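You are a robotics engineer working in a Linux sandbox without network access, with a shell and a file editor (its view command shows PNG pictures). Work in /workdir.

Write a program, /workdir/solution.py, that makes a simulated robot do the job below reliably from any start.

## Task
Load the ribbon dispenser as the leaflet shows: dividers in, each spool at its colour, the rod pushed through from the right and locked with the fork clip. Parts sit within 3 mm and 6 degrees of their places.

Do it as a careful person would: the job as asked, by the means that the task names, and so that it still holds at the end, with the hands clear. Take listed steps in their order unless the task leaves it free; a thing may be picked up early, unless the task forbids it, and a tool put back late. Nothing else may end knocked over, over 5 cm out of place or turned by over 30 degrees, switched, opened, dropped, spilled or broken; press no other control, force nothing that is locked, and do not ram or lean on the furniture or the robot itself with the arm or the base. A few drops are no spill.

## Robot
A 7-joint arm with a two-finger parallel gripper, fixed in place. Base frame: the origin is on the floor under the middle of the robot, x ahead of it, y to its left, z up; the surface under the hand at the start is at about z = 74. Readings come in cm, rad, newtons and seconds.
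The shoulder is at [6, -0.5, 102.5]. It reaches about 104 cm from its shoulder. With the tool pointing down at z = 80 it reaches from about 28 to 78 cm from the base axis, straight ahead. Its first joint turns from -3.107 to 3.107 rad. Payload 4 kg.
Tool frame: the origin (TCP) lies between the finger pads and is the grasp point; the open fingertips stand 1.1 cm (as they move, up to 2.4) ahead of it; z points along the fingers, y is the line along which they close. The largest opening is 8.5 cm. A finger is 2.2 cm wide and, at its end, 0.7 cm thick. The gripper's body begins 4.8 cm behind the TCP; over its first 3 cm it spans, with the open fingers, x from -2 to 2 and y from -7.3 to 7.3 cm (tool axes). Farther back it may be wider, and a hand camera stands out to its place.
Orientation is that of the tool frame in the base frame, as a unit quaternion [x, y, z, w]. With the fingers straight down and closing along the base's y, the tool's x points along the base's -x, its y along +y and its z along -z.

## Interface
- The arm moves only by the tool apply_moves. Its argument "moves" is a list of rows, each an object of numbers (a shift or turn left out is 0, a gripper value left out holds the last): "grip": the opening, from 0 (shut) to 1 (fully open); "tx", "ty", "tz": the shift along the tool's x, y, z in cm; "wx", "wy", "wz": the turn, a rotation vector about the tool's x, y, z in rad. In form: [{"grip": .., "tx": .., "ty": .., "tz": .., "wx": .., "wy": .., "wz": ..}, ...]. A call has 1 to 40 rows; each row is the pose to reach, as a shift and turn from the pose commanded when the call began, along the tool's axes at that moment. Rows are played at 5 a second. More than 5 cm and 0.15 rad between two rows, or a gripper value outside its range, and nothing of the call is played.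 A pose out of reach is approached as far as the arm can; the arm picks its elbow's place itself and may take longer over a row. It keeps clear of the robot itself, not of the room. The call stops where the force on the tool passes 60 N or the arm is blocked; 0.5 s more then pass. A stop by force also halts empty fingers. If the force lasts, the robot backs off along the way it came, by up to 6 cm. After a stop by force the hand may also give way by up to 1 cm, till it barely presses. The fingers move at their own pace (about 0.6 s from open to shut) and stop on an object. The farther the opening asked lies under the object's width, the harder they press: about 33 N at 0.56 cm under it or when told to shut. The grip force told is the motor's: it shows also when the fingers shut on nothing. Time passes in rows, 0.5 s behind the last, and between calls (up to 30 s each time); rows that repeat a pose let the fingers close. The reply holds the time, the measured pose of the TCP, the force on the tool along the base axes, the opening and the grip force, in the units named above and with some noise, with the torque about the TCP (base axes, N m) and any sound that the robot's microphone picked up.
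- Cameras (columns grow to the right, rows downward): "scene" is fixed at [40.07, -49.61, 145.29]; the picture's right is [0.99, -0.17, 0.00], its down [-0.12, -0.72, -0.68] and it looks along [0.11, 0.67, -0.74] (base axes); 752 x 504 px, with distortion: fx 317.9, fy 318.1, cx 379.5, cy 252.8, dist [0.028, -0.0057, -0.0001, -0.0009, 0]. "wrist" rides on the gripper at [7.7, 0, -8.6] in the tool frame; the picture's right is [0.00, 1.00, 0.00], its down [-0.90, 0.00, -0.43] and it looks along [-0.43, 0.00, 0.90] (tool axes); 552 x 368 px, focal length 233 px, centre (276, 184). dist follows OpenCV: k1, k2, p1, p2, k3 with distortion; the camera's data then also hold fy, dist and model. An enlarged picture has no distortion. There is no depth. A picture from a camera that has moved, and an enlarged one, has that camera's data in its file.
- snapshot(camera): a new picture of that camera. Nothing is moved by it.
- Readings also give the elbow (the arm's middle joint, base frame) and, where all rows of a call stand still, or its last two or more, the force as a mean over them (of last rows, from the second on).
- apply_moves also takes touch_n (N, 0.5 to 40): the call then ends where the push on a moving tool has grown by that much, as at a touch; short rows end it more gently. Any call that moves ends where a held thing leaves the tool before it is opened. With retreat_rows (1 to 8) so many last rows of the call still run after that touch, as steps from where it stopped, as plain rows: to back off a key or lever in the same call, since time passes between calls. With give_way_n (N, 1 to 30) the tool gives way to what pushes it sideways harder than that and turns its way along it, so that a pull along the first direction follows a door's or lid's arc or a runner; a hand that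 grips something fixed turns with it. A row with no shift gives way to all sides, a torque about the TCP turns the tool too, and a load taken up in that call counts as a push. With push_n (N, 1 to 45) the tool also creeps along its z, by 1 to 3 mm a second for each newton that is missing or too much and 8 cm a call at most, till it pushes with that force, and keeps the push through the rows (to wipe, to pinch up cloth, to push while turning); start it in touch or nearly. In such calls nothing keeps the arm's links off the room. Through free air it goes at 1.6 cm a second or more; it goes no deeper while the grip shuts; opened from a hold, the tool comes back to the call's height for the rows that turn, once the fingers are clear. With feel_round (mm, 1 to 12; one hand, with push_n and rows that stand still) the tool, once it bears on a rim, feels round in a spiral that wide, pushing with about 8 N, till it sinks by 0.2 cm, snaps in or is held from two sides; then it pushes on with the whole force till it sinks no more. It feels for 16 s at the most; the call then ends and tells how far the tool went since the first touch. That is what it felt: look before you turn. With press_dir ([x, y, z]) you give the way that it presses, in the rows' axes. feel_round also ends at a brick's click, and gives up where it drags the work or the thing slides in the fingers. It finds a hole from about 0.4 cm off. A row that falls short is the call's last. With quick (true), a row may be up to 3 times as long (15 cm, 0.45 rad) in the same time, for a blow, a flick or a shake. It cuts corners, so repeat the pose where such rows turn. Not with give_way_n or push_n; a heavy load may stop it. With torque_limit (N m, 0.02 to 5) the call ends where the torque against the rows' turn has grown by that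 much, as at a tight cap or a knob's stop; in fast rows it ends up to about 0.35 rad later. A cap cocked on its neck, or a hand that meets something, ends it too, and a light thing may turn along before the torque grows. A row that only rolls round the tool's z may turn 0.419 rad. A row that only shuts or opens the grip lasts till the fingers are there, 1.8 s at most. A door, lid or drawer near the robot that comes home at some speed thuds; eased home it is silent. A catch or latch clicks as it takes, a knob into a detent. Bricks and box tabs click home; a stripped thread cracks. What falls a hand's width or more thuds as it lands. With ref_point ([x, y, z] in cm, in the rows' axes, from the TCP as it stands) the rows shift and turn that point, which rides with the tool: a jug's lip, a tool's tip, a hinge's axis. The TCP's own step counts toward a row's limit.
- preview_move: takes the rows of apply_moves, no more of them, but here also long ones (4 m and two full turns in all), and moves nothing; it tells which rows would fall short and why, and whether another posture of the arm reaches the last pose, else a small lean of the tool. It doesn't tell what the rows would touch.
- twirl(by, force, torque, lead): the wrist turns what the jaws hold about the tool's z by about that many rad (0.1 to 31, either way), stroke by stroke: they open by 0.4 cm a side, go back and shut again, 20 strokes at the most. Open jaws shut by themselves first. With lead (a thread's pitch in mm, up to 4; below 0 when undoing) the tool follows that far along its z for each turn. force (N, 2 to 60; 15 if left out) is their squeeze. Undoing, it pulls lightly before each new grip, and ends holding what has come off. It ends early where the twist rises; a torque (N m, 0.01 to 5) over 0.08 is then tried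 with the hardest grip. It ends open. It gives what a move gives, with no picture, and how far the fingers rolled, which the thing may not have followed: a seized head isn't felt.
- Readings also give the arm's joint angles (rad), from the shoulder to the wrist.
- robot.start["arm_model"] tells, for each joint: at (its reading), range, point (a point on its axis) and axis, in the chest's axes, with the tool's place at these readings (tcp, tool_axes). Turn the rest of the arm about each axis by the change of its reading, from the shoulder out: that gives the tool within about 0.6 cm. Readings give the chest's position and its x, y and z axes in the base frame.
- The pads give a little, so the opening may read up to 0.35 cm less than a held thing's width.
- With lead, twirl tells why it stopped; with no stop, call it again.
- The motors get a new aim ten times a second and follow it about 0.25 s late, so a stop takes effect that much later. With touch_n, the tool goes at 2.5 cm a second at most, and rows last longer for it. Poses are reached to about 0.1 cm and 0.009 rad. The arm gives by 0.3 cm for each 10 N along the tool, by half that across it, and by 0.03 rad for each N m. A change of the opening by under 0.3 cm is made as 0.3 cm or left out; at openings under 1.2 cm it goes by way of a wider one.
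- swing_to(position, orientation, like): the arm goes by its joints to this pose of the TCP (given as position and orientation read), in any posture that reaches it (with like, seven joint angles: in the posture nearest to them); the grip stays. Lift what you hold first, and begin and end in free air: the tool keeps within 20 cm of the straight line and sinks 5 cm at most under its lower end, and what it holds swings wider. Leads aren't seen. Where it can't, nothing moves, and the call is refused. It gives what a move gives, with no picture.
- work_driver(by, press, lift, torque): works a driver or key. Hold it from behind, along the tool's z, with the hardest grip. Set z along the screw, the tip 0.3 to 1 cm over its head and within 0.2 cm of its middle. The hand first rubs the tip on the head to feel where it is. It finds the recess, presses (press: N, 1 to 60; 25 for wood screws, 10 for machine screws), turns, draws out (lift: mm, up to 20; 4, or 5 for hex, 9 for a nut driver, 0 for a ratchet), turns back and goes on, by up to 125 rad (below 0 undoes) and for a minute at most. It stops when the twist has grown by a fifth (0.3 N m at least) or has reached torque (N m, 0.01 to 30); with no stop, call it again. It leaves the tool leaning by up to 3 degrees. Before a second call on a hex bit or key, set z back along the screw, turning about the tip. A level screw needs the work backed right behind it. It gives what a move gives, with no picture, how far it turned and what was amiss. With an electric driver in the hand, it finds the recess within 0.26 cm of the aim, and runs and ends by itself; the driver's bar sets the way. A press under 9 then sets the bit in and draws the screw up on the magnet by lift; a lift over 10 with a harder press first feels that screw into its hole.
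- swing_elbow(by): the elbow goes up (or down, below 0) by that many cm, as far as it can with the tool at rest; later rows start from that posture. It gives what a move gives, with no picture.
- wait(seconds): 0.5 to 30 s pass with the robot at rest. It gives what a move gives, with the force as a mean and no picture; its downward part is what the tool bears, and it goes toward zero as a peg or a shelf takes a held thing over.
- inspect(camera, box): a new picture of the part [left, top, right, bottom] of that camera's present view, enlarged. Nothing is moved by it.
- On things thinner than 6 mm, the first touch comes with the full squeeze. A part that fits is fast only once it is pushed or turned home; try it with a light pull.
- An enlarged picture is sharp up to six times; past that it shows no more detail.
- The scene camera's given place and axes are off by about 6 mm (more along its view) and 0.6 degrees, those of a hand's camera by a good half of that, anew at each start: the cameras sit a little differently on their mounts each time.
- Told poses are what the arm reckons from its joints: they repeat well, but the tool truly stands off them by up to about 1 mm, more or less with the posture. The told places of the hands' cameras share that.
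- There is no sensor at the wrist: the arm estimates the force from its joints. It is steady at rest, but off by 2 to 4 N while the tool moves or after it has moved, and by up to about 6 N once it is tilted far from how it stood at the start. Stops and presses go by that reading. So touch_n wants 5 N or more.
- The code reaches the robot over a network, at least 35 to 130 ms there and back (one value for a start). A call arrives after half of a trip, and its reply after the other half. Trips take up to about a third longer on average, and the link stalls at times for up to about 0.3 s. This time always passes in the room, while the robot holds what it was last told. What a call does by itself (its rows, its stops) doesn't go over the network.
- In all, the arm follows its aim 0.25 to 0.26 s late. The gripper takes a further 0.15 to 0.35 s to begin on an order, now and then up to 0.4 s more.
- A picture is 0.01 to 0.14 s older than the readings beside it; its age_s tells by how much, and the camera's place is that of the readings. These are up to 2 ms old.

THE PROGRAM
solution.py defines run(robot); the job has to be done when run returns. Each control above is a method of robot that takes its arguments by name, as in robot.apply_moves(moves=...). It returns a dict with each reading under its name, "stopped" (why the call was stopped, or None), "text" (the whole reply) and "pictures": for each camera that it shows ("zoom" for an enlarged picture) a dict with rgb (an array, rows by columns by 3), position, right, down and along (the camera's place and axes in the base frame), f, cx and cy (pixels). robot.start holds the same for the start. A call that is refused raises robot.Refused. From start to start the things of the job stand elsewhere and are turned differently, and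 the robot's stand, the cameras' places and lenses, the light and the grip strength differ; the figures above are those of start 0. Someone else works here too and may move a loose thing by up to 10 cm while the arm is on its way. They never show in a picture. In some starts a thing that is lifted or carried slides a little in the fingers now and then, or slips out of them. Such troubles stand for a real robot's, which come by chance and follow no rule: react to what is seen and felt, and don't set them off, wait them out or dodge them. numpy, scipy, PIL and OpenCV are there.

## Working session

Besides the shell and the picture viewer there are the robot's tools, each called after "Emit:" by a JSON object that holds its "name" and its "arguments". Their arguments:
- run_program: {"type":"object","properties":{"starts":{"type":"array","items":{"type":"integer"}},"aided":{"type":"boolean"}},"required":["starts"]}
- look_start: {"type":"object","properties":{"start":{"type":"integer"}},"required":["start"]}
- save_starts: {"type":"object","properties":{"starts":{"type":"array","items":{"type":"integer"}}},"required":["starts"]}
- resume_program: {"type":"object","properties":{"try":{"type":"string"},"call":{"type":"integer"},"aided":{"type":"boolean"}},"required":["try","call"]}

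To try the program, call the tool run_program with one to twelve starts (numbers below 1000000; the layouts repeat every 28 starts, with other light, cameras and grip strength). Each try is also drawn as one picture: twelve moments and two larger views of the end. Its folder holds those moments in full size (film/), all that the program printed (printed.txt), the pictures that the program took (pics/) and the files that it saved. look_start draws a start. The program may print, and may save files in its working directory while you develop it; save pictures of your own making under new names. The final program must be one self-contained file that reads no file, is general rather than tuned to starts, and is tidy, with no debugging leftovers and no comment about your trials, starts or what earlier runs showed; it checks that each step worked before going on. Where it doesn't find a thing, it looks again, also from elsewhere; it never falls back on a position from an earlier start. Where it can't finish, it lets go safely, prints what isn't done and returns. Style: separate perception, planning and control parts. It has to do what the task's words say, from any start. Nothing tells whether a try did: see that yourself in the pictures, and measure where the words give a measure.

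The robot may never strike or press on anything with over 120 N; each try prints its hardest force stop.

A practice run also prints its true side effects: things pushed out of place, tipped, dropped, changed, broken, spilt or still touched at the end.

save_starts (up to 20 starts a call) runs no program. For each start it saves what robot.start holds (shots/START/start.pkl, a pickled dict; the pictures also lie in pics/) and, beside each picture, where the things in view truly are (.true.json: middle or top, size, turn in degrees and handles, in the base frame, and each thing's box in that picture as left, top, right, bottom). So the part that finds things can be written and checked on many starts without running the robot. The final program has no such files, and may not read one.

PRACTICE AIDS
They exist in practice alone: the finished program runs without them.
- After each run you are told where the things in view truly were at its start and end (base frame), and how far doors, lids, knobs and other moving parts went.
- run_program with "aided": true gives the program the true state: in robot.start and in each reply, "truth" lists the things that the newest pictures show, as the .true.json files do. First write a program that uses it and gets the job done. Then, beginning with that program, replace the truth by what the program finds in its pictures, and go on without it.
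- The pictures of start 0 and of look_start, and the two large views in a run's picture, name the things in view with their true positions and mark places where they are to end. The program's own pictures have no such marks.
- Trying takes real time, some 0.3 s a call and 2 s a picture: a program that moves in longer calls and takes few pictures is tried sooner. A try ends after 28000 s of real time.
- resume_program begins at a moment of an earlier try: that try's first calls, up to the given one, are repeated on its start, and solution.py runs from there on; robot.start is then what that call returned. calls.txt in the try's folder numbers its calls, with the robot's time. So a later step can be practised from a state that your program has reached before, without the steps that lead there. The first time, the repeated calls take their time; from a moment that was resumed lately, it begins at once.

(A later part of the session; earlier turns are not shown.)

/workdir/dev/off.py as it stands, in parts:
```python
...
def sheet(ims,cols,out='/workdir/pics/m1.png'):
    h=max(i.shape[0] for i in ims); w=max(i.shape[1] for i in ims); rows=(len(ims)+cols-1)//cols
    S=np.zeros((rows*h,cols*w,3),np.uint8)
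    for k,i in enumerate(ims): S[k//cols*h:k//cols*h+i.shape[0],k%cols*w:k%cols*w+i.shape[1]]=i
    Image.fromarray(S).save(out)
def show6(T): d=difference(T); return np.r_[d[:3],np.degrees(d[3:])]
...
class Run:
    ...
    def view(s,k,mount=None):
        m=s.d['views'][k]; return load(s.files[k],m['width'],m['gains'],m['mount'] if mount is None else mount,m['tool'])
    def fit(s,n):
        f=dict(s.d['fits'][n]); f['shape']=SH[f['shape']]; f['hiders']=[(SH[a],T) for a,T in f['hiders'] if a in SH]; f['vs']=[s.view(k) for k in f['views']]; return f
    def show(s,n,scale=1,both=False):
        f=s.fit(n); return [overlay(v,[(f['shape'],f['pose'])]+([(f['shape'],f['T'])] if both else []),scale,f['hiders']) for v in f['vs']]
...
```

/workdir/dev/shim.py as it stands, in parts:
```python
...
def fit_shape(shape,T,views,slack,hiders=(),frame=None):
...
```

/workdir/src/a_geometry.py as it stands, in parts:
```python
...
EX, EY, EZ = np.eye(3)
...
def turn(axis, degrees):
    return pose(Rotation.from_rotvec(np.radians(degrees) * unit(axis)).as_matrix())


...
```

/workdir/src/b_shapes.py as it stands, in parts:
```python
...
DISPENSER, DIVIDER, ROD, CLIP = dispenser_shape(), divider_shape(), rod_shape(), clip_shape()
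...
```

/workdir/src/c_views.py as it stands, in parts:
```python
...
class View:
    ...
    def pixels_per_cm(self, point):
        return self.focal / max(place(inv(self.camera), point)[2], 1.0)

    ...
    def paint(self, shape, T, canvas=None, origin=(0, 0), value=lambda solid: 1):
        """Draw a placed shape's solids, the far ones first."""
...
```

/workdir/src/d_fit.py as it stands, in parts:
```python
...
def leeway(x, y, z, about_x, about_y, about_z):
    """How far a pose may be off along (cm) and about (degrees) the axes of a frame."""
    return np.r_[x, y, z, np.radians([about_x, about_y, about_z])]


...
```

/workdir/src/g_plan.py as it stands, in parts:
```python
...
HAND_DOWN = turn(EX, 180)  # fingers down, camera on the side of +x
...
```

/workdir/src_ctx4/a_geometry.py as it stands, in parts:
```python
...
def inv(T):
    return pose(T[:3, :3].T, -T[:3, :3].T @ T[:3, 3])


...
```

```bash
cd /workdir && sed -n 36,72p runs/025_start64/log.txt | cut -c1-150; echo ...; sed -n 85,101p runs/025_start64/log.txt | cut -c1-150; echo == 66; sed -n 216,270p runs/025_start66/log.txt | cut -c1-150
```

```text
   find_loose rod #96 [50.97 -8.52 74.37 | 0.5 11.7 161.3] e0.24 t0.41 s1.00
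   find_loose rod #103 [49.89 -8.85 77.34 | 0.1 -7.9 158.2] e0.35 t0.15 s1.00
   find_loose rod #110 [51.82 -8.57 75.48 | 5.5 13.2 149.7] e0.38 t0.28 s1.00
   find_loose clip #117 [62.81 17.60 74.62 | 85.2 3.3 4.8] e0.56 t0.83 s1.00
pick @43 t91 divider
   fit#119 measure divider [21, 22] d [-0.03 0.01 0.02 | 0.2 0.1 0.2] e0.68 t0.97 s0.86
   fit#120 measure divider [22] d [0.01 -0.01 -0.03 | 0.0 0.0 -0.0] e0.72 t0.98 s0.84
   plan w0.4 o1.7 c0.2 tool [78.68 -0.37 79.95 lean 8 cost 0.4 cpu 0.0
   fit#121 measure divider [21, 22, 23] d [0.00 0.00 -0.00 | 0.0 -0.0 -0.1] e0.60 t0.97 s0.88
   fit#122 measure divider [23] d [0.02 0.01 0.01 | -0.0 0.0 -0.0] e0.49 t0.98 s1.00
   fit#123 measure_held divider [24] d [-0.01 -0.00 0.06 | -0.0 -0.1 0.0] e0.55 t0.98 s1.00
put @53 t105 divider
   fit#124 measure_held divider [25, 26] d [-0.05 -0.00 0.05 | 0.0 0.1 -0.0] e0.67 t0.94 s1.00
   fit#125 measure_fixture dispenser [25, 26] d [-0.03 -0.00 -0.05 | 0.0 0.0 0.1] e0.63 t0.71 s0.85
   glide @59 touch off [ 0.09 -0.01  0.82] F [-3.5, -1.4, 1.4] 
let_go @59 t117 lean 8 left [-0.04 0.01 -0.01 | 0.4 -0.2 -0.2]
   fit#126 measure_fixture dispenser [27] d [0.04 0.01 0.02 | 0.0 -0.0 -0.1] e0.67 t0.79 s0.78
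   fit#127 measure divider [27] d [-0.04 -0.04 0.09 | 0.1 0.1 0.3] e0.58 t0.92 s0.97
   fit#128 measure divider [27] d [-0.00 -0.00 0.01 | 0.0 0.0 0.0] e0.58 t0.92 s0.97
pick @63 t121 divider
   fit#129 measure divider [28, 29] d [-0.04 0.06 0.09 | 0.3 -0.1 0.2] e0.69 t0.94 s0.87
   fit#130 measure divider [29] d [0.01 -0.01 -0.03 | -0.0 0.0 0.0] e0.72 t0.97 s0.84
   plan w0.4 o1.7 c0.2 tool [78.99 -4.85 79.96 lean 8 cost 0.5 cpu 0.0
   fit#131 measure divider [28, 29, 30] d [0.00 -0.00 -0.00 | -0.0 -0.0 0.1] e0.61 t0.94 s0.89
   fit#132 measure divider [30] d [0.01 -0.01 0.01 | -0.0 0.0 -0.0] e0.51 t0.98 s1.00
   fit#133 measure_held divider [31] d [0.04 0.00 0.03 | 0.0 -0.1 0.0] e0.64 t1.00 s1.00
put @74 t135 divider
   fit#134 measure_held divider [32, 33] d [-0.05 0.03 0.07 | 0.0 -0.2 -0.0] e0.68 t0.93 s0.93
   fit#135 measure_fixture dispenser [32, 33] d [-0.04 -0.00 -0.02 | -0.0 0.0 0.1] e0.63 t0.60 s0.86
   glide @80 touch off [ 0.03 -0.    0.82] F [-4.0, 0.2, 2.1] 
let_go @80 t147 lean 8 left [-0.00 0.01 -0.04 | 0.1 -0.1 0.3]
   fit#136 measure_fixture dispenser [34] d [0.02 -0.01 0.03 | 0.0 -0.0 -0.0] e0.72 t0.65 s0.78
   fit#137 measure divider [34] d [-0.04 -0.06 0.07 | 0.0 0.2 0.1] e0.58 t0.91 s0.97
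   fit#138 measure divider [34] d [-0.00 -0.00 0.01 | -0.0 0.0 0.0] e0.58 t0.91 s0.97
pick @84 t151 divider
   fit#139 measure divider [35, 36] d [-0.00 0.02 0.05 | -0.1 -0.1 0.1] e0.70 t0.93 s0.87
   fit#140 measure divider [36] d [0.01 -0.01 -0.03 | -0.0 -0.0 0.0] e0.76 t0.95 s0.85
...
pick @105 t181 divider
   fit#149 measure divider [42, 43] d [0.01 0.02 -0.03 | -0.5 -0.1 0.3] e0.68 t0.94 s0.87
   fit#150 measure divider [43] d [0.01 0.00 0.01 | -0.0 -0.0 0.0] e0.72 t0.99 s0.84
   plan w0.4 o1.7 c0.2 tool [78.09 8.63 79.89  lean 8 cost 0.4 cpu 0.0
   fit#151 measure divider [42, 43, 44] d [-0.00 -0.00 0.00 | 0.0 0.0 0.1] e0.60 t0.95 s0.88
   fit#152 measure divider [44] d [0.01 -0.02 0.06 | 0.0 0.0 -0.0] e0.56 t0.98 s1.00
   fit#153 measure_held divider [45] d [0.00 0.03 -0.00 | -0.0 0.2 -0.0] e0.50 t0.98 s0.93
   fit#154 measure_held divider [45] d [0.06 0.00 0.02 | -0.9 9.6 -2.5] e0.67 t1.00 s0.95
put @116 t196 divider
   fit#155 measure_held divider [46, 47] d [-0.06 0.03 0.08 | -0.0 -0.3 -0.0] e0.53 t0.90 s0.96
   fit#156 measure_fixture dispenser [46, 47] d [-0.04 -0.02 -0.00 | -0.0 -0.0 0.1] e0.63 t0.49 s0.66
   glide @122 touch off [0.06 0.05 1.76] F [-3.6, -0.7, 1.1] 
let_go @122 t206 lean 2 left [-0.06 0.00 0.95 | 0.3 -0.2 0.1]
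   fit#157 measure_fixture dispenser [48] d [0.05 -0.01 -0.02 | 0.0 -0.0 -0.1] e0.67 t0.45 s0.51
   fit#158 measure divider [48] d [-0.05 -0.00 0.51 | -1.4 -7.2 1.1] e0.39 t0.95 s0.99
   fit#159 measure divider [48] d [-0.01 -0.01 0.03 | 0.0 0.0 0.0] e0.39 t0.95 s0.99
SETBACK @126 the divider is not in its seat
== 66
pick @270 t440 clip
   fit#214 measure clip [95, 96] d [-0.05 0.12 0.04 | -1.0 -0.0 0.7] e0.66 t0.99 s1.00
   fit#215 measure clip [96] d [0.02 -0.09 -0.03 | 0.0 -0.0 -0.0] e0.68 t0.99 s1.00
   plan w2.9 o4.4 c0.0 tool [52.77 20.58 76.64 lean 40 cost 3.3 cpu 0.5
   fit#217 measure clip [95, 96, 97] d [-0.01 -0.01 -0.07 | -0.0 0.0 -0.0] e0.55 t0.98 s1.00
   fit#218 measure clip [97] d [0.05 -0.02 0.03 | 0.0 -0.0 0.0] e0.59 t0.97 s1.00
   fit#220 measure_held clip [98] d [-0.08 0.03 0.16 | -0.0 0.3 0.2] e0.76 t0.99 s1.00
put @281 t461 clip
   fit#221 measure_held clip [99, 100] d [0.03 -0.00 0.11 | 0.0 7.3 -0.2] e0.70 t1.00 s1.00
   fit#222 measure_fixture dispenser [99, 100] d [-0.01 0.05 0.05 | -0.0 -0.0 0.1] e0.76 t0.67 s0.29
   glide @289 touch off [0.02 0.03 3.26] F [-1.6, 0.6, -0.8] 
put @290 t474 clip
   fit#223 measure_held clip [101, 102] d [-0.03 0.00 0.03 | -0.1 0.1 -0.2] e0.66 t1.00 s1.00
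   fit#224 measure_fixture dispenser [101, 102] d [-0.03 0.01 0.04 | -0.0 -0.0 -0.1] e0.74 t0.72 s0.26
   glide @298 touch off [-0.02  0.01  3.27] F [-1.8, -0.6, 0.2] 
put @299 t485 clip
   fit#225 measure_held clip [103, 104] d [-0.25 -0.07 0.46 | -0.3 -2.9 -0.2] e0.55 t1.00 s1.00
   fit#226 measure_fixture dispenser [103, 104] d [0.02 -0.01 0.01 | -0.0 0.0 -0.0] e0.74 t0.71 s0.27
   glide @307 touch off [-0.   -0.04  2.68] F [-0.8, 0.2, 0.8] 
let_go @307 t495 lean 40 left [0.00 0.25 1.89 | 0.2 0.2 -0.0]
   fit#227 measure_fixture dispenser [105] d [-0.00 -0.02 -0.10 | -0.0 0.0 -0.1] e0.51 t0.65 s0.34
   fit#228 measure clip [105] d [0.01 -0.06 -0.83 | 0.0 0.2 -0.3] e0.26 t0.84 s0.92
   fit#229 measure clip [105] d [0.10 -0.05 0.10 | 0.0 0.0 0.0] e0.28 t0.85 s0.92
SETBACK @311 the clip is not where it should be
take_stock @312 t500 
   find_fixture dispenser #233 [60.97 -8.72 73.99 | 0.0 0.0 -1.4] e0.67 t0.43 s1.00
   find_fixture rack #237 [71.59 -9.44 73.97 | 0.0 0.0 177.6] e0.67 t0.97 s0.89
   find_fixture spool_rest #241 [48.90 0.55 74.00 | 0.0 0.0 174.6] e0.61 t0.97 s0.88
   find_fixture rod_rest #245 [44.39 -24.32 73.97 | 0.0 0.0 26.0] e0.65 t0.93 s1.00
   fit#246 look_over dispenser [108, 109] d [-0.05 -0.01 0.07 | 0.0 0.0 0.1] e0.77 t0.76 s0.46
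   find_seated clip #249 [61.06 -1.14 79.96 | 10.1 -0.9 -3.1] e0.52 t0.91 s0.64
   fit#250 look_over dispenser [108, 109] d [0.00 -0.00 0.05 | 0.0 0.0 -0.0] e0.80 t0.78 s0.45
   fit#251 look_over rack [110, 111] d [0.04 0.07 -0.00 | 0.0 0.0 0.0] e0.67 t0.97 s1.00
   fit#252 look_over rack [110, 111] d [-0.00 0.00 -0.03 | 0.0 0.0 0.0] e0.67 t0.97 s1.00
   fit#253 look_over spool_rest [112, 113] d [-0.05 0.06 -0.04 | 0.0 0.0 -0.0] e0.77 t1.00 s1.00
   fit#254 look_over spool_rest [112, 113] d [0.01 0.00 -0.05 | 0.0 0.0 0.0] e0.78 t1.00 s1.00
   fit#255 look_over rod_rest [114, 115] d [-0.08 -0.00 -0.05 | 0.0 0.0 -0.1] e0.64 t0.97 s1.00
   fit#256 look_over rod_rest [114, 115] d [-0.00 0.00 -0.07 | 0.0 0.0 0.0] e0.63 t0.97 s1.00
pick @332 t529 clip
   fit#257 measure clip [116, 117] d [0.11 0.22 -0.09 | 3.8 -1.3 1.0] e0.48 t1.00 s0.93
   fit#258 measure clip [117] d [-0.04 0.01 -0.04 | -0.0 -0.0 -0.0] e0.51 t1.00 s0.96
   plan w2.9 o4.4 c0.5 tool [61.10 0.19 82.30  lean 21 cost 1.5 cpu 0.6
   fit#259 measure clip [116, 117, 118] d [-0.00 0.00 -0.01 | -0.0 0.0 -0.1] e0.45 t0.99 s0.92
   fit#260 measure clip [118] d [-0.01 0.05 0.01 | -0.0 -0.0 0.0] e0.42 t0.99 s0.94
   fit#261 measure_held clip [119] d [0.11 0.06 -0.51 | 1.8 12.7 -1.2] e0.66 t0.99 s1.00
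put @342 t545 clip
   fit#262 measure_held clip [120, 121] d [-0.30 -0.00 0.11 | 0.5 6.9 0.7] e0.81 t0.98 s0.70
   fit#263 measure_fixture dispenser [120, 121] d [0.01 -0.04 0.02 | 0.0 0.0 -0.1] e0.75 t0.39 s0.39
   glide @350 touch off [-0.05  0.13  0.88] F [-2.5, 0.6, 1.0] 
let_go @350 t556 lean 55 left [0.00 -0.06 0.09 | -0.0 0.0 -0.3]
   fit#264 measure_fixture dispenser [122] d [0.02 -0.01 0.01 | 0.0 0.0 0.0] e0.48 t0.53 s0.60
   fit#265 measure clip [122] d [0.04 -0.00 -0.04 | 1.1 -0.1 -0.8] e0.65 t0.98 s0.76
   fit#266 measure clip [122] d [0.00 0.01 0.00 | 0.0 0.0 0.0] e0.66 t0.98 s0.76
finish @354 t560 
cpu 64 calls 356 pics 123
```

```bash
cd /workdir && sed -n 36,135p runs/025_start76/log.txt | cut -c1-150
```

```text
pick @31 t56 divider
   fit#81 measure divider [15, 16] d [-0.03 -0.11 0.13 | -0.6 -0.0 -0.3] e0.71 t0.98 s0.87
   fit#82 measure divider [16] d [-0.00 -0.01 0.03 | -0.0 -0.0 -0.0] e0.74 t0.97 s0.88
   plan w0.4 o1.7 c0.2 tool [75.30 -18.59 79.9 lean 8 cost 0.4 cpu 0.0
   fit#83 measure divider [15, 16, 17] d [-0.00 0.00 0.00 | 0.0 0.0 -0.1] e0.59 t0.99 s0.88
   fit#84 measure divider [17] d [-0.01 -0.03 0.05 | -0.0 -0.0 -0.0] e0.44 t1.00 s1.00
   fit#85 measure_held divider [18] d [-0.01 0.00 0.03 | 0.0 0.3 -0.0] e0.48 t0.99 s1.00
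   fit#86 measure_held divider [18] d [0.28 0.01 -0.22 | 1.6 3.5 0.0] e0.60 t1.00 s0.90
put @41 t71 divider
   fit#87 measure_held divider [19, 20] d [-0.05 0.03 0.04 | 0.0 -0.4 0.0] e0.52 t0.87 s0.92
   fit#88 measure_fixture dispenser [19, 20] d [-0.03 0.01 -0.02 | -0.0 -0.0 -0.0] e0.65 t0.62 s0.88
   glide @47 touch off [ 0.1  -0.01  2.31] F [-0.4, 0.7, -1.2] 
   glide @48 touch off [0.05 0.01 2.31] F [-0.7, 1.0, -0.6] 
   glide @50 touch off [0.01 0.05 2.29] F [-0.4, 2.3, -0.9] 
   glide @52 touch off [ 0.06 -0.08  2.24] F [-0.6, 2.4, -0.5] 
   glide @54 touch off [0.06 0.03 2.27] F [-1.2, 0.9, -0.6] 
   glide @56 touch off [ 0.02 -0.03  2.26] F [0.0, 1.5, -2.0] 
   glide @58 touch off [ 0.1  -0.03  2.25] F [-1.3, 2.9, -0.8] 
   glide @60 touch off [ 0.   -0.08  2.23] F [-1.2, 2.9, -1.3] 
put @61 t104 divider
   fit#89 measure_held divider [21, 22] d [-0.10 0.00 -0.04 | -0.0 0.1 0.0] e0.50 t0.83 s0.92
   fit#90 measure_held divider [21, 22] d [-0.17 -0.01 -0.07 | -1.0 -1.3 -0.1] e0.63 t0.93 s0.94
   fit#91 measure_fixture dispenser [21, 22] d [0.02 0.00 0.01 | -0.0 0.0 0.1] e0.65 t0.60 s0.89
   glide @67 touch off [ 0.18 -0.13  1.22] F [0.6, 1.4, -0.2] 
let_go @67 t114 lean 6 left [-0.18 0.05 0.44 | 0.2 0.6 0.0]
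   fit#92 measure_fixture dispenser [23] d [-0.01 0.01 0.02 | 0.0 -0.0 -0.1] e0.65 t0.76 s0.78
   fit#93 measure divider [23] d [-0.06 -0.00 0.07 | -0.0 -0.2 0.3] e0.62 t0.95 s0.97
   fit#94 measure divider [23] d [-0.00 -0.00 0.01 | -0.0 -0.0 0.0] e0.62 t0.95 s0.97
pick @71 t117 divider
   fit#95 measure divider [24, 25] d [-0.01 -0.01 0.06 | 0.2 0.1 -0.2] e0.59 t0.99 s0.88
   fit#96 measure divider [25] d [-0.03 -0.00 0.00 | -0.0 0.0 -0.0] e0.69 t0.99 s0.88
   plan w0.4 o1.7 c0.2 tool [75.80 -5.07 79.96 lean 8 cost 0.4 cpu 0.0
   fit#97 measure divider [24, 25, 26] d [0.01 0.00 -0.00 | -0.0 -0.0 -0.0] e0.54 t0.99 s0.89
   fit#98 measure divider [26] d [-0.04 -0.01 0.03 | 0.0 0.0 0.0] e0.47 t1.00 s1.00
   fit#99 measure_held divider [27] d [0.03 0.01 0.06 | 0.0 0.4 -0.0] e0.49 t0.97 s1.00
   fit#100 measure_held divider [27] d [0.70 0.01 -0.57 | 1.1 7.9 -0.6] e0.64 t1.00 s1.00
put @82 t130 divider
   fit#101 measure_held divider [28, 29] d [-0.03 0.01 0.01 | 0.0 -0.2 -0.0] e0.48 t0.78 s1.00
   fit#102 measure_held divider [28, 29] d [-0.51 0.00 0.36 | -0.6 -4.3 0.4] e0.58 t0.90 s0.94
   fit#103 measure_fixture dispenser [28, 29] d [-0.02 -0.01 -0.03 | 0.0 0.0 -0.0] e0.67 t0.53 s0.87
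   glide @88 touch off [ 0.1 -0.   2.5] F [-1.6, 2.6, -1.9] 
   glide @89 touch off [ 0.1 -0.   2.5] F [-1.7, 2.7, -1.9] 
   glide @91 touch off [ 0.08 -0.03  2.55] F [-2.6, 1.7, -1.4] 
   glide @93 touch off [ 0.07 -0.04  2.48] F [-1.4, 2.4, -1.1] 
   glide @95 touch off [0.07 0.04 2.54] F [0.0, 1.0, -0.6] 
   glide @97 touch off [0.07 0.01 2.53] F [-0.9, 1.7, -0.9] 
   glide @99 touch off [0.04 0.02 2.53] F [-0.5, 1.3, 0.4] 
   glide @101 touch off [0.03 0.02 2.43] F [-1.4, 2.5, -0.3] 
put @102 t162 divider
   fit#104 measure_held divider [30, 31] d [0.01 -0.00 -0.02 | 0.0 -0.5 0.0] e0.45 t0.80 s1.00
   fit#105 measure_held divider [30, 31] d [-0.51 -0.00 0.35 | -0.7 -4.6 0.5] e0.56 t0.90 s0.94
   fit#106 measure_fixture dispenser [30, 31] d [-0.01 0.00 -0.01 | -0.0 -0.0 -0.0] e0.67 t0.52 s0.86
   glide @108 touch off [0.11 0.07 2.37] F [-0.5, 0.7, -1.2] 
   glide @109 touch off [0.09 0.07 2.35] F [-0.5, 0.9, -1.7] 
   glide @111 touch off [-0.01  0.1   2.34] F [-0.4, 2.3, -2.3] 
   glide @113 touch off [0.01 0.04 2.34] F [-0.6, 2.0, -1.9] 
   glide @115 touch off [0.   0.06 2.35] F [0.5, 1.5, -0.5] 
   glide @117 touch off [-0.04  0.04  2.37] F [1.5, 2.0, -0.7] 
   glide @119 touch off [0.02 0.03 2.35] F [0.7, 0.4, 0.1] 
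   glide @121 touch off [0.01 0.08 2.28] F [-0.7, 1.6, 0.7] 
put @122 t194 divider
   fit#107 measure_held divider [32, 33] d [-0.05 -0.00 0.07 | -0.0 -0.6 -0.0] e0.59 t0.89 s0.94
   fit#108 measure_fixture dispenser [32, 33] d [0.04 -0.03 0.00 | 0.0 -0.0 0.1] e0.67 t0.55 s0.86
   glide @128 touch off [0.02 0.02 2.18] F [-0.2, 1.9, -1.0] 
   glide @129 touch off [0.01 0.02 2.12] F [-0.3, 2.2, -1.7] 
   glide @131 touch off [0.02 0.05 2.08] F [-0.4, 2.1, -1.3] 
   glide @133 touch off [0.01 0.05 2.09] F [-1.6, 3.5, -2.4] 
   glide @135 touch off [-0.02  0.08  2.1 ] F [-2.1, 3.1, -0.1] 
   glide @137 touch off [-0.04  0.09  2.1 ] F [0.2, 3.0, 0.0] 
   glide @139 touch off [0.   0.11 2.05] F [1.0, 3.0, -1.0] 
   glide @141 touch off [0.08 0.07 1.12] F [3.4, 0.1, -0.3] 
let_go @141 t227 lean 6 left [-0.48 -0.04 0.32 | 0.0 0.4 -0.1]
   fit#109 measure_fixture dispenser [34] d [-0.00 0.01 0.04 | 0.0 -0.0 -0.1] e0.69 t0.61 s0.74
   fit#110 measure divider [34] d [-0.06 -0.07 0.13 | 0.2 -0.3 0.2] e0.54 t0.96 s0.97
   fit#111 measure divider [34] d [-0.01 -0.01 0.02 | -0.0 0.0 -0.0] e0.54 t0.96 s0.97
pick @145 t231 divider
   fit#112 measure divider [35, 36] d [-0.04 -0.01 0.04 | 0.1 0.1 0.1] e0.70 t0.99 s0.87
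   fit#113 measure divider [36] d [0.00 -0.00 0.00 | -0.0 0.0 -0.0] e0.70 t0.98 s0.88
   plan w0.4 o1.7 c0.2 tool [75.66 -9.58 79.93 lean 8 cost 0.3 cpu 0.0
   fit#114 measure divider [35, 36, 37] d [0.00 0.00 -0.00 | 0.0 -0.0 -0.0] e0.60 t0.99 s0.88
   fit#115 measure divider [37] d [-0.03 -0.02 0.04 | -0.0 -0.0 -0.0] e0.47 t1.00 s1.00
   fit#116 measure_held divider [38] d [-0.02 0.02 -0.01 | 0.0 0.5 -0.0] e0.49 t0.97 s0.93
   fit#117 measure_held divider [38] d [0.17 -0.00 -0.10 | 1.0 6.7 -0.2] e0.68 t1.00 s0.94
put @156 t244 divider
   fit#118 measure_held divider [39, 40] d [-0.04 0.02 0.04 | 0.0 -0.0 0.0] e0.55 t0.87 s0.94
   fit#119 measure_fixture dispenser [39, 40] d [-0.02 0.02 -0.05 | -0.0 -0.0 0.0] e0.67 t0.48 s0.78
   glide @162 touch off [0.04 0.02 2.01] F [-1.0, 0.8, 0.1] 
   glide @163 touch off [0.07 0.02 1.97] F [-0.8, 0.8, 1.1] 
   glide @165 touch off [ 0.02 -0.03  2.02] F [-1.5, 2.3, 0.5] 
   glide @167 touch off [0.01 0.02 2.02] F [-0.4, 2.3, 0.4] 
   glide @169 touch off [-0.    0.08  2.02] F [-1.5, 1.2, 1.0] 
   glide @171 touch off [-0.03  0.03  2.01] F [-2.2, 2.8, 0.1] 
   glide @173 touch off [-0.04  0.04  2.01] F [-1.0, 2.4, -0.9] 
   glide @175 touch off [-0.1   0.08  1.9 ] F [-0.9, 2.5, -0.5] 
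let_go @175 t276 lean 1 left [-0.23 -0.06 1.09 | -0.3 -0.3 0.3]
   fit#120 measure_fixture dispenser [41] d [0.01 -0.02 0.04 | -0.0 -0.0 -0.0] e0.73 t0.46 s0.64
   fit#121 measure divider [41] d [-0.04 0.08 -0.03 | -3.3 -2.7 3.9] e0.34 t0.93 s0.96
   fit#122 measure divider [41] d [-0.06 -0.04 0.08 | -0.0 -0.0 0.0] e0.31 t0.92 s0.96
SETBACK @179 the divider is not where it should be
take_stock @180 t282 
```

```bash
cd /workdir && python3 - <<'EOF'
import re,glob,numpy as np
rows=[]
for f in sorted(glob.glob('runs/02[2-5]_*/log.txt')):
    out=[]
    for l in open(f):
        m=re.search(r'measure_held (\w+) (\[.*?\]) d \[(.*?) \| (.*?)\] e(\S+)',l)
        if m:
            d=np.array(m[3].split(),float); a=np.array(m[4].split(),float)
            if m[1]=='divider': rows.append((f[5:16],m[2].count(',')+1,float(m[5]),np.abs(a).max()>1.2))
            elif np.abs(d).max()>0.33 or (m[1] in('clip','rod') and np.abs(a).max()>3): out.append('%s%d %s %s'%(m[1][:3],m[2].count(',')+1,d,a))
        m=re.search(r'let_go.*left \[(.*?) \|',l)
        if 'slipped' in l: out.append('SLIP')
    if out: print(f[5:16],'; '.join(out)[:330])
e=np.array([r[2] for r in rows if not r[3]]); print(len(e),np.percentile(e,[0,2,5,10,25,50,75]))
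print([r[:3] for r in rows if r[3]])
EOF
```

```text
022_start31 SLIP; cli1 [-0.36  0.04  0.21] [0.3 4.  0.4]
022_start32 red2 [-0.08 -0.    0.67] [-0.   0.1  0.1]; rod2 [-0.01 -0.03  0.01] [-3.8 -0.5  1.4]; SLIP
022_start37 SLIP
022_start45 SLIP; cli1 [-0.09  0.02  0.04] [-0.6  4.  -0.3]; cli2 [ 0.3  -0.02 -0.08] [-0.5 -6.8 -0.2]
022_start49 cli1 [-0.17 -0.02  0.37] [1.2 0.8 0.5]
022_start51 SLIP; SLIP; pin2 [ 0.   -0.    0.39] [-0.   0.3 -0. ]
022_start53 rod1 [-0.12  0.01  0.37] [-0.1  4.7 -0.7]; rod2 [ 0.25 -0.01 -0.43] [ 0.   0.8 -0.1]
023_start33 rod2 [ 0.12  0.01 -0.3 ] [-0.   3.7  0.1]; SLIP; cli1 [0.01 0.05 0.44] [-3.3  2.3  0.7]
023_start37 cli1 [-0.25 -0.    0.39] [0.  2.9 0. ]; cli2 [ 0.26 -0.03 -0.23] [-0.1 -3.9  0.4]
023_start50 rod2 [ 0.2   0.02 -0.34] [-0.   0.6  0. ]
023_start51 yel2 [ 0.01 -0.    0.38] [-0.   0.4  0. ]; cli1 [-0.05 -0.02 -0.23] [ 0.3 -3.6 -0.1]; cli2 [-0.27 -0.    0.07] [-0.3  3.8 -0.4]
023_start55 yel2 [-0.03  0.    0.49] [-0.   1.1 -0.1]; cli1 [-0.05 -0.07 -0.06] [-3.9  0.  -0.8]; SLIP; SLIP
024_start55 SLIP; cli2 [-0.27 -0.01  0.14] [0.  3.7 0.3]
024_start56 cli2 [-0.36  0.01  0.09] [-0.1  5.3 -0.2]
024_start57 cli1 [-0.26  0.02  0.27] [-0.2  3.9  0.5]
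024_start62 red2 [-0.   -0.    0.43] [-0.   0.5 -0.3]; cli1 [-0.22 -0.01  0.39] [ 0.3  3.9 -0.1]
025_start63 cli1 [ 0.   -0.06  0.09] [0.5 4.7 1. ]; cli2 [-0.38 -0.03  0.25] [-0.3  4.4 -0.3]
025_start64 cli1 [-0.13  0.02  0.24] [-0.6  5.8 -0.7]; cli2 [0.02 0.01 0.06] [ 0.  -3.2 -0.1]
025_start66 cli2 [ 0.03 -0.    0.11] [ 0.   7.3 -0.2]; cli2 [-0.25 -0.07  0.46] [-0.3 -2.9 -0.2]; cli1 [ 0.11  0.06 -0.51] [ 1.8 12.7 -1.2]; cli2 [-0.3  -0.    0.11] [0.5 6.9 0.7]
025_start67 cli1 [ 0.02 -0.04  0.06] [-1.1  3.1  0.3]
025_start68 cli1 [-0.07  0.05  0.17] [-0.6  4.8 -0.7]; cli2 [ 0.   -0.    0.08] [ 0.2 -3.7  0.1]; cli2 [ 0.07  0.01 -0.02] [ 0.3 -4.2  0. ]
025_start69 cli1 [-0.27  0.03  0.3 ] [ 0.3  3.1 -0.5]
025_start70 cli1 [-0.22 -0.02  0.35] [ 0.   3.8 -0.2]
025_start75 SLIP
263 [0.45  0.5   0.53  0.552 0.6   0.65  0.69 ]
[('022_start51', 1, 0.55), ('025_start64', 1, 0.67), ('025_start76', 1, 0.6), ('025_start76', 2, 0.63), ('025_start76', 1, 0.64), ('025_start76', 2, 0.58), ('025_start76', 2, 0.56), ('025_start76', 1, 0.68)]
```

```bash
cd /workdir && cat > /tmp/t3.py <<'EOF'
exec(open('/workdir/dev/off.py').read())
R=Run('025_start66')
ims=R.show(220,1)+R.show(221,1)+R.show(223,1)[1:]+R.show(225,1)[1:]+R.show(228,1)
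sheet(ims,3)
for n in (220,221,223,225):
    f=R.fit(n); print(n,show6(inv(f['vs'][-1].tool)@f['pose']@inv(HAND_DOWN)),f['q'])
EOF
python3 /tmp/t3.py
```

```text
220 [  0.1    0.03   2.71 -34.88 -35.    85.19] (0.7589904800225095, 0.9860239558105948, np.float64(0.9999999619929035))
221 [  0.27   0.02   2.8  -29.25 -29.26  86.48] (0.6977488614284237, 0.9997661645143808, np.float64(0.9999999749638534))
223 [  0.24   0.03   2.83 -29.25 -29.04  86.32] (0.6561258496996467, 0.9961124984178465, np.float64(0.9999999748789057))
225 [ -0.07  -0.03   3.31 -31.83 -30.98  85.62] (0.5474117774080285, 0.9992971752359884, np.float64(0.9973353060591873))
```

View /workdir/pics/m1.png

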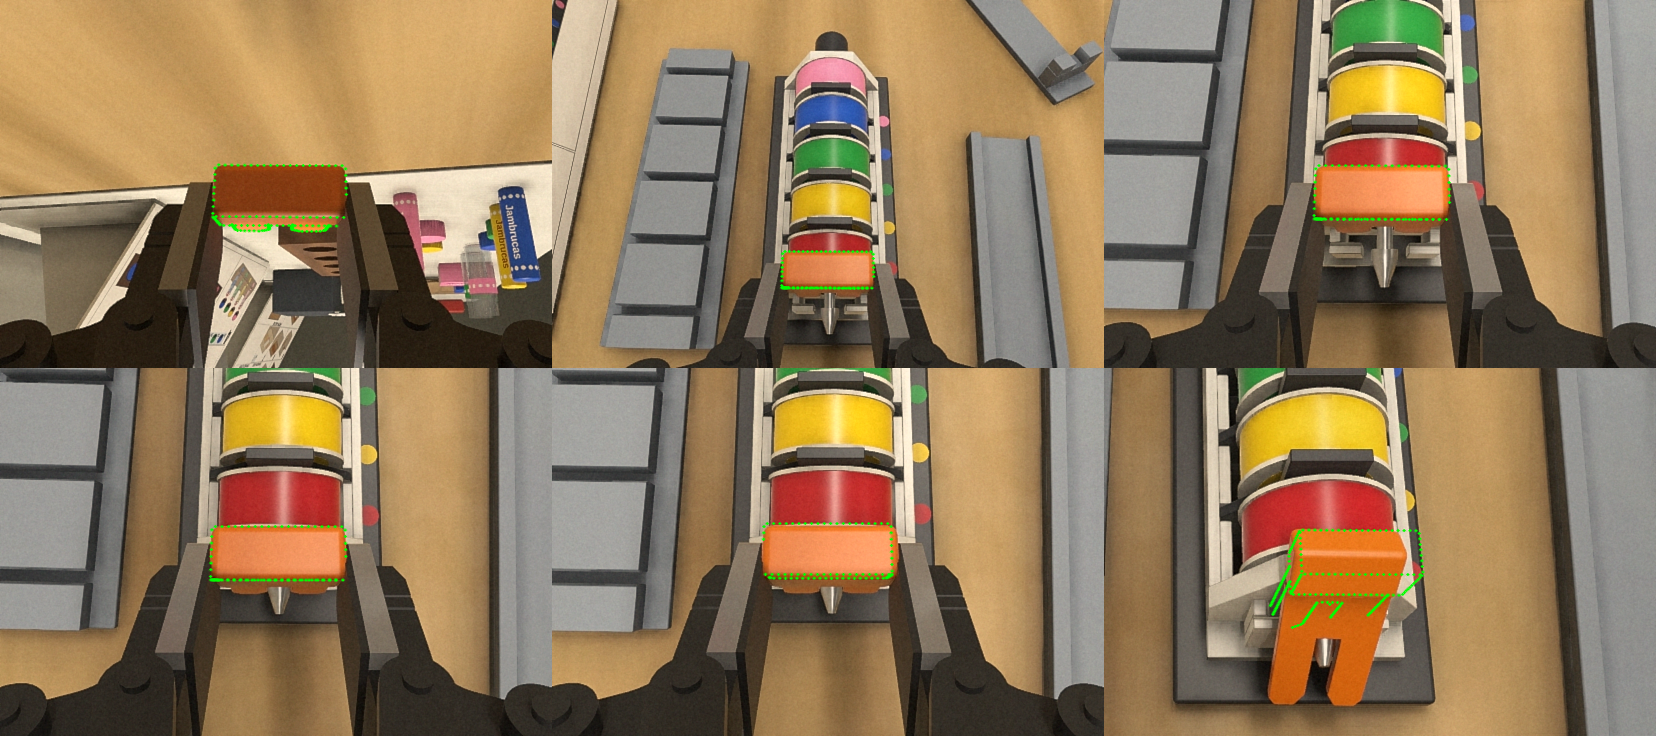

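```bash
cd /workdir && cat > /tmp/t4.py <<'EOF'
exec(open('/workdir/dev/off.py').read())
def overlap(view,T):
    body=view.paint(CLIP,T).astype(np.float32); free=1-view.paint(*view.hand)
    tone=view.tone('orange')
    return float(np.sum(body*free*(tone-0.5)))/view.pixels_per_cm(T[:3,3])**2
names=sorted(os.path.basename(d) for d in glob.glob('/workdir/runs/02[4-5]_*'))
for name in names[int(sys.argv[1])::2]:
    R=Run(name+'/' if False else name); first=None
    for n,f in enumerate(R.d['fits']):
        if f['who']=='measure_held' and f['shape']=='clip' and f['slack'][4]<0.2:
            f=R.fit(n); v=f['vs'][-1]; pivot=f['frame']
            if len(f['vs'])==1: first=inv(v.tool)@f['T']
            if first is None: continue
            T0=v.tool@first; slant=np.degrees(np.arctan2(first[0,2],-first[2,2]))
            if not 25<slant<65: continue
            angles=np.arange(-10,11,2); sc=[]
            for a in angles:
                T=pivot@turn(EY,a)@inv(pivot)@T0
                ft=fit_shape(CLIP,T,[v],leeway(0.5,0.08,0.5,1,0,1),frame=pivot); sc.append(overlap(v,ft.pose))
            sc=np.array(sc); old=show6(inv(pivot)@f['pose']@inv(T0)@pivot)[4]
            print(name[4:],len(f['vs']),'slant %.0f old %+.1f best %+d'%(slant,old,angles[sc.argmax()]),' '.join('%2.0f'%x for x in (sc.max()-sc)*50),flush=True)
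EOF
(python3 /tmp/t4.py 0 > /tmp/o1.txt 2>&1 & python3 /tmp/t4.py 1 > /tmp/o2.txt 2>&1; wait); cat /tmp/o1.txt /tmp/o2.txt
```

```text
start33 1 slant 52 old +0.7 best -2 62 42 27  9  0  3 15 30 28 36 43
start33 2 slant 52 old +0.4 best -2 59 45 25  7  0  1  9 23 34 27 27
start66 1 slant 45 old +0.3 best -2 51 35 29 31  0  5 14 18 23 27 26
start66 2 slant 45 old +7.6 best +6 42 31 37 31 22  1 23 11  0  2  2
start66 2 slant 45 old +7.8 best +0 41 42 28 27 19  0 22  1  1  1  1
start66 2 slant 45 old +4.8 best +4 41 41 28 27 18  1 24  0  2  5  5
start72 1 slant 60 old +0.9 best -2 59 48 16  6  0  0  8 23 23 54 63
start72 2 slant 60 old -0.1 best -2 35 43  7  3  0  6  7 16 43 50 56
start55 1 slant 45 old +0.1 best -2 70 58 21  4  0  7 10 19 26 29 33
start55 2 slant 45 old +0.4 best -2 66 63 51  2  0  4 13 14 19 22 25
start64 1 slant 45 old +0.5 best -2 53 40 31 11  0 12  8  5 18  8 27
start64 2 slant 45 old +0.9 best +0 52 56 46 10  4  0  4 10 14 16 19
start71 1 slant 60 old +0.8 best -2 75 49 10  7  0  7 13 26 50 58 68
start71 2 slant 60 old -0.4 best -4 63 39 11  0  2  6 28 20 33 55 63
```

```bash
cd /workdir && sed -i 's/if not 25<slant<65: continue/if not 25<abs(slant)<65 or slant>0: continue/' /tmp/t4.py && (python3 /tmp/t4.py 0 > /tmp/o1.txt 2>&1 & python3 /tmp/t4.py 1 > /tmp/o2.txt 2>&1; wait); cat /tmp/o1.txt /tmp/o2.txt; grep -A3 "^put.*clip" runs/02[45]*/log.txt | grep "glide" | cut -c6-80
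```

```text
start56 1 slant -45 old -2.4 best +4 56 62 31 24 17 13  5  0  1  2  1
start56 2 slant -45 old +2.9 best +8 77 34 29 21 15 10  7  0  5  0  7
start61 1 slant -45 old +1.3 best +4 86 42 34 25 17 14  7  0  0  9  9
start61 2 slant -45 old +3.0 best +6 57 43 35 25 13 11 10  1  0 13  9
start63 1 slant -35 old -2.8 best +4 61 44 41 35 25 26  8  0  7 39  5
start63 2 slant -35 old +1.6 best +2 71 68 42 29 19  9  0  6 14  8  9
start66 1 slant -35 old +12.7 best +8 40 35 25 19 12 11  5  8 13  0  2
start66 2 slant -35 old +19.6 best +10 79 40 25 29 27 26 20 14  7  4  0
start68 1 slant -40 old +2.6 best +4 50 43 38 31 23 15 10  0  7  3  9
start68 2 slant -40 old +1.9 best +6 72 55 38 35 24 19 11  6  0 10 44
start68 2 slant -40 old -1.9 best +0 43 28 22 13  7  0  3  5 14  8 46
start68 2 slant -40 old -6.1 best -2 18  6  6  2  0  9  4 21 47 55 45
start70 1 slant -45 old +3.8 best +4 73 64 31 24 16 15  7  0 11 10  9
start70 2 slant -45 old +3.0 best +4 79 43 34 20  8  9  7  0  3 10 14
start76 1 slant -45 old +1.8 best +4 80 43 34 25 17 20  8  0  7  8  9
start76 2 slant -45 old +3.3 best +6 52 47 42 29 16 17 12  4  0 14 10
start55 1 slant -45 old +1.8 best +4 81 69 38 27 17 20 10  0  5  9 16
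start55 2 slant -45 old +5.5 best +8 95 50 39 35 26 20 12  9  4  0 14
start57 1 slant -45 old +3.9 best +4 74 39 31 25 16 14  5  0  7  7  7
start57 2 slant -45 old +3.0 best +4 50 37 31 20 15  7  7  0  2  5  5
start62 1 slant -45 old +3.9 best +8 76 64 31 27 19 17  5  1  1  0  7
start62 2 slant -45 old +2.6 best +4 80 43 34 26 15 11  7  0  5  7 14
start64 1 slant -45 old +2.8 best +4 35 36 29 18  9 26  0  0  5 11  6
start64 2 slant -45 old +1.6 best +6 67 51 38 29 20 16  8  7  0  3  6
start64 2 slant -45 old -0.4 best +4 50 35 28 18 15  7  1  0 30  8  9
start64 2 slant -45 old -3.7 best -2 28 21 12  8  0 13  5  6 10 11 44
start64 1 slant -45 old +1.4 best +10 37 32 33 19  8 11  2  4  6  1  0
start64 2 slant -45 old +1.3 best +8 59 44 33 25 15 12  4  2 19  0 15
start64 2 slant -45 old +3.8 best +4 49 36 28 19 14  7  3  0 28 30 33
start67 1 slant -45 old +1.7 best +4 73 44 35 26 20 14  8  0  3  5  6
start67 2 slant -45 old +1.9 best +6 58 44 37 24 16 15  6  5  0  7  8
start69 1 slant -45 old +3.1 best +6 82 50 41 33 25 19 13  6  0  5  6
start69 2 slant -45 old +2.1 best +6 58 45 37 27 16 16  5  3  0  4  4
start75 1 slant -40 old +1.8 best +4 49 43 40 26 21 18  7  0  0 13  4
start75 2 slant -40 old +2.4 best +6 77 48 38 29 16 17  3  8  0  2 15
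start82 1 slant -52 old +1.6 best +10 59 50 39 36 26 16  9  4  5  7  0
start82 2 slant -52 old +2.1 best +6 53 49 38 31 29 21 12  5  0  1  2
024_start33/log.txt-   glide @303 touch off [-0.03  0.1   0.76] F [0.4, -1.
024_start55/log.txt-   glide @302 touch off [ 0.05 -0.01  0.61] F [0.1, -0.
024_start55/log.txt-   glide @325 touch off [-0.03  0.1   3.47] F [1.7, 1.3
024_start55/log.txt-   glide @329 touch off [-0.08  0.05  0.31] F [0.5, -0.
024_start55/log.txt-   glide @352 touch off [-0.05  0.15  0.94] F [1.1, 1.8
024_start56/log.txt-   glide @271 touch off [-0.03  0.13  0.97] F [-0.5, 3.
024_start57/log.txt-   glide @271 touch off [0.05 0.22 0.9 ] F [-1.5, 3.1, 
024_start61/log.txt-   glide @266 touch off [-0.31 -0.05  1.05] F [1.6, -0.
024_start61/log.txt-   glide @289 touch off [0.29 0.14 0.69] F [-2.3, 1.2, 
024_start62/log.txt-   glide @270 touch off [ 0.02  0.32 -0.05] F [1.3, 0.1
025_start63/log.txt-   glide @266 touch off [ 0.06 -0.07  1.07] F [1.0, -1.
025_start63/log.txt-   glide @289 touch off [-0.02  0.1   0.82] F [0.5, -0.
025_start64/log.txt-   glide @330 touch off [0.06 0.06 1.02] F [-2.7, -1.3,
025_start64/log.txt-   glide @353 touch off [0.03 0.08 3.39] F [-2.1, 1.3, 
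025_start64/log.txt-   glide @362 touch off [0.01 0.17 3.14] F [-1.6, 1.4, 
025_start64/log.txt-   glide @371 touch off [0.05 0.08 3.28] F [-3.9, -0.1,
025_start64/log.txt-   glide @375 touch off [0.11 0.04 0.37] F [-7.2, -0.1,
025_start64/log.txt-   glide @398 touch off [-0.01  0.16  3.26] F [-2.6, 0.
025_start64/log.txt-   glide @407 touch off [0.02 0.2  3.37] F [-1.7, 1.3, 
025_start64/log.txt-   glide @411 touch off [ 0.07 -0.15  0.21] F [-4.5, -2
025_start64/log.txt-   glide @434 touch off [-0.    0.08  0.98] F [-2.2, 0.
025_start66/log.txt-   glide @266 touch off [-0.01 -0.1   0.93] F [-0.4, 2.
025_start66/log.txt-   glide @289 touch off [0.02 0.03 3.26] F [-1.6, 0.6, 
025_start66/log.txt-   glide @298 touch off [-0.02  0.01  3.27] F [-1.8, -0
025_start66/log.txt-   glide @307 touch off [-0.   -0.04  2.68] F [-0.8, 0.
025_start66/log.txt-   glide @350 touch off [-0.05  0.13  0.88] F [-2.5, 0.
025_start67/log.txt-   glide @267 touch off [ 0.01 -0.    0.75] F [-0.3, 1.
025_start67/log.txt-   glide @290 touch off [0.01 0.08 0.94] F [-0.8, 1.8, 
025_start68/log.txt-   glide @265 touch off [-0.04 -0.02  0.64] F [-1.8, 1.
025_start68/log.txt-   glide @288 touch off [ 0.01 -0.11  3.14] F [-0.4, -3
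025_start68/log.txt-   glide @297 touch off [ 0.03 -0.14  3.21] F [-0.2, -1
025_start68/log.txt-   glide @306 touch off [ 0.03 -0.02  0.91] F [2.6, 2.0
025_start69/log.txt-   glide @271 touch off [0.03 0.18 0.94] F [-1.0, 1.3, 
025_start70/log.txt-   glide @271 touch off [0.   0.03 0.91] F [-3.4, -1.8,
025_start71/log.txt-   glide @270 touch off [ 0.01  0.2  -0.01] F [-1.2, -2
025_start72/log.txt-   glide @271 touch off [-0.03  0.05  0.84] F [-2.9, -0
025_start75/log.txt-   glide @306 touch off [0.07 0.07 0.87] F [0.4, -0.7, 
025_start76/log.txt-   glide @400 touch off [0.06 0.03 0.66] F [-1.2, 2.4, 
025_start76/log.txt-   glide @423 touch off [0.05 0.18 1.01] F [-2.1, 1.1, 
025_start82/log.txt-   glide @271 touch off [0.01 0.21 0.9 ] F [4.5, -1.1, 
```

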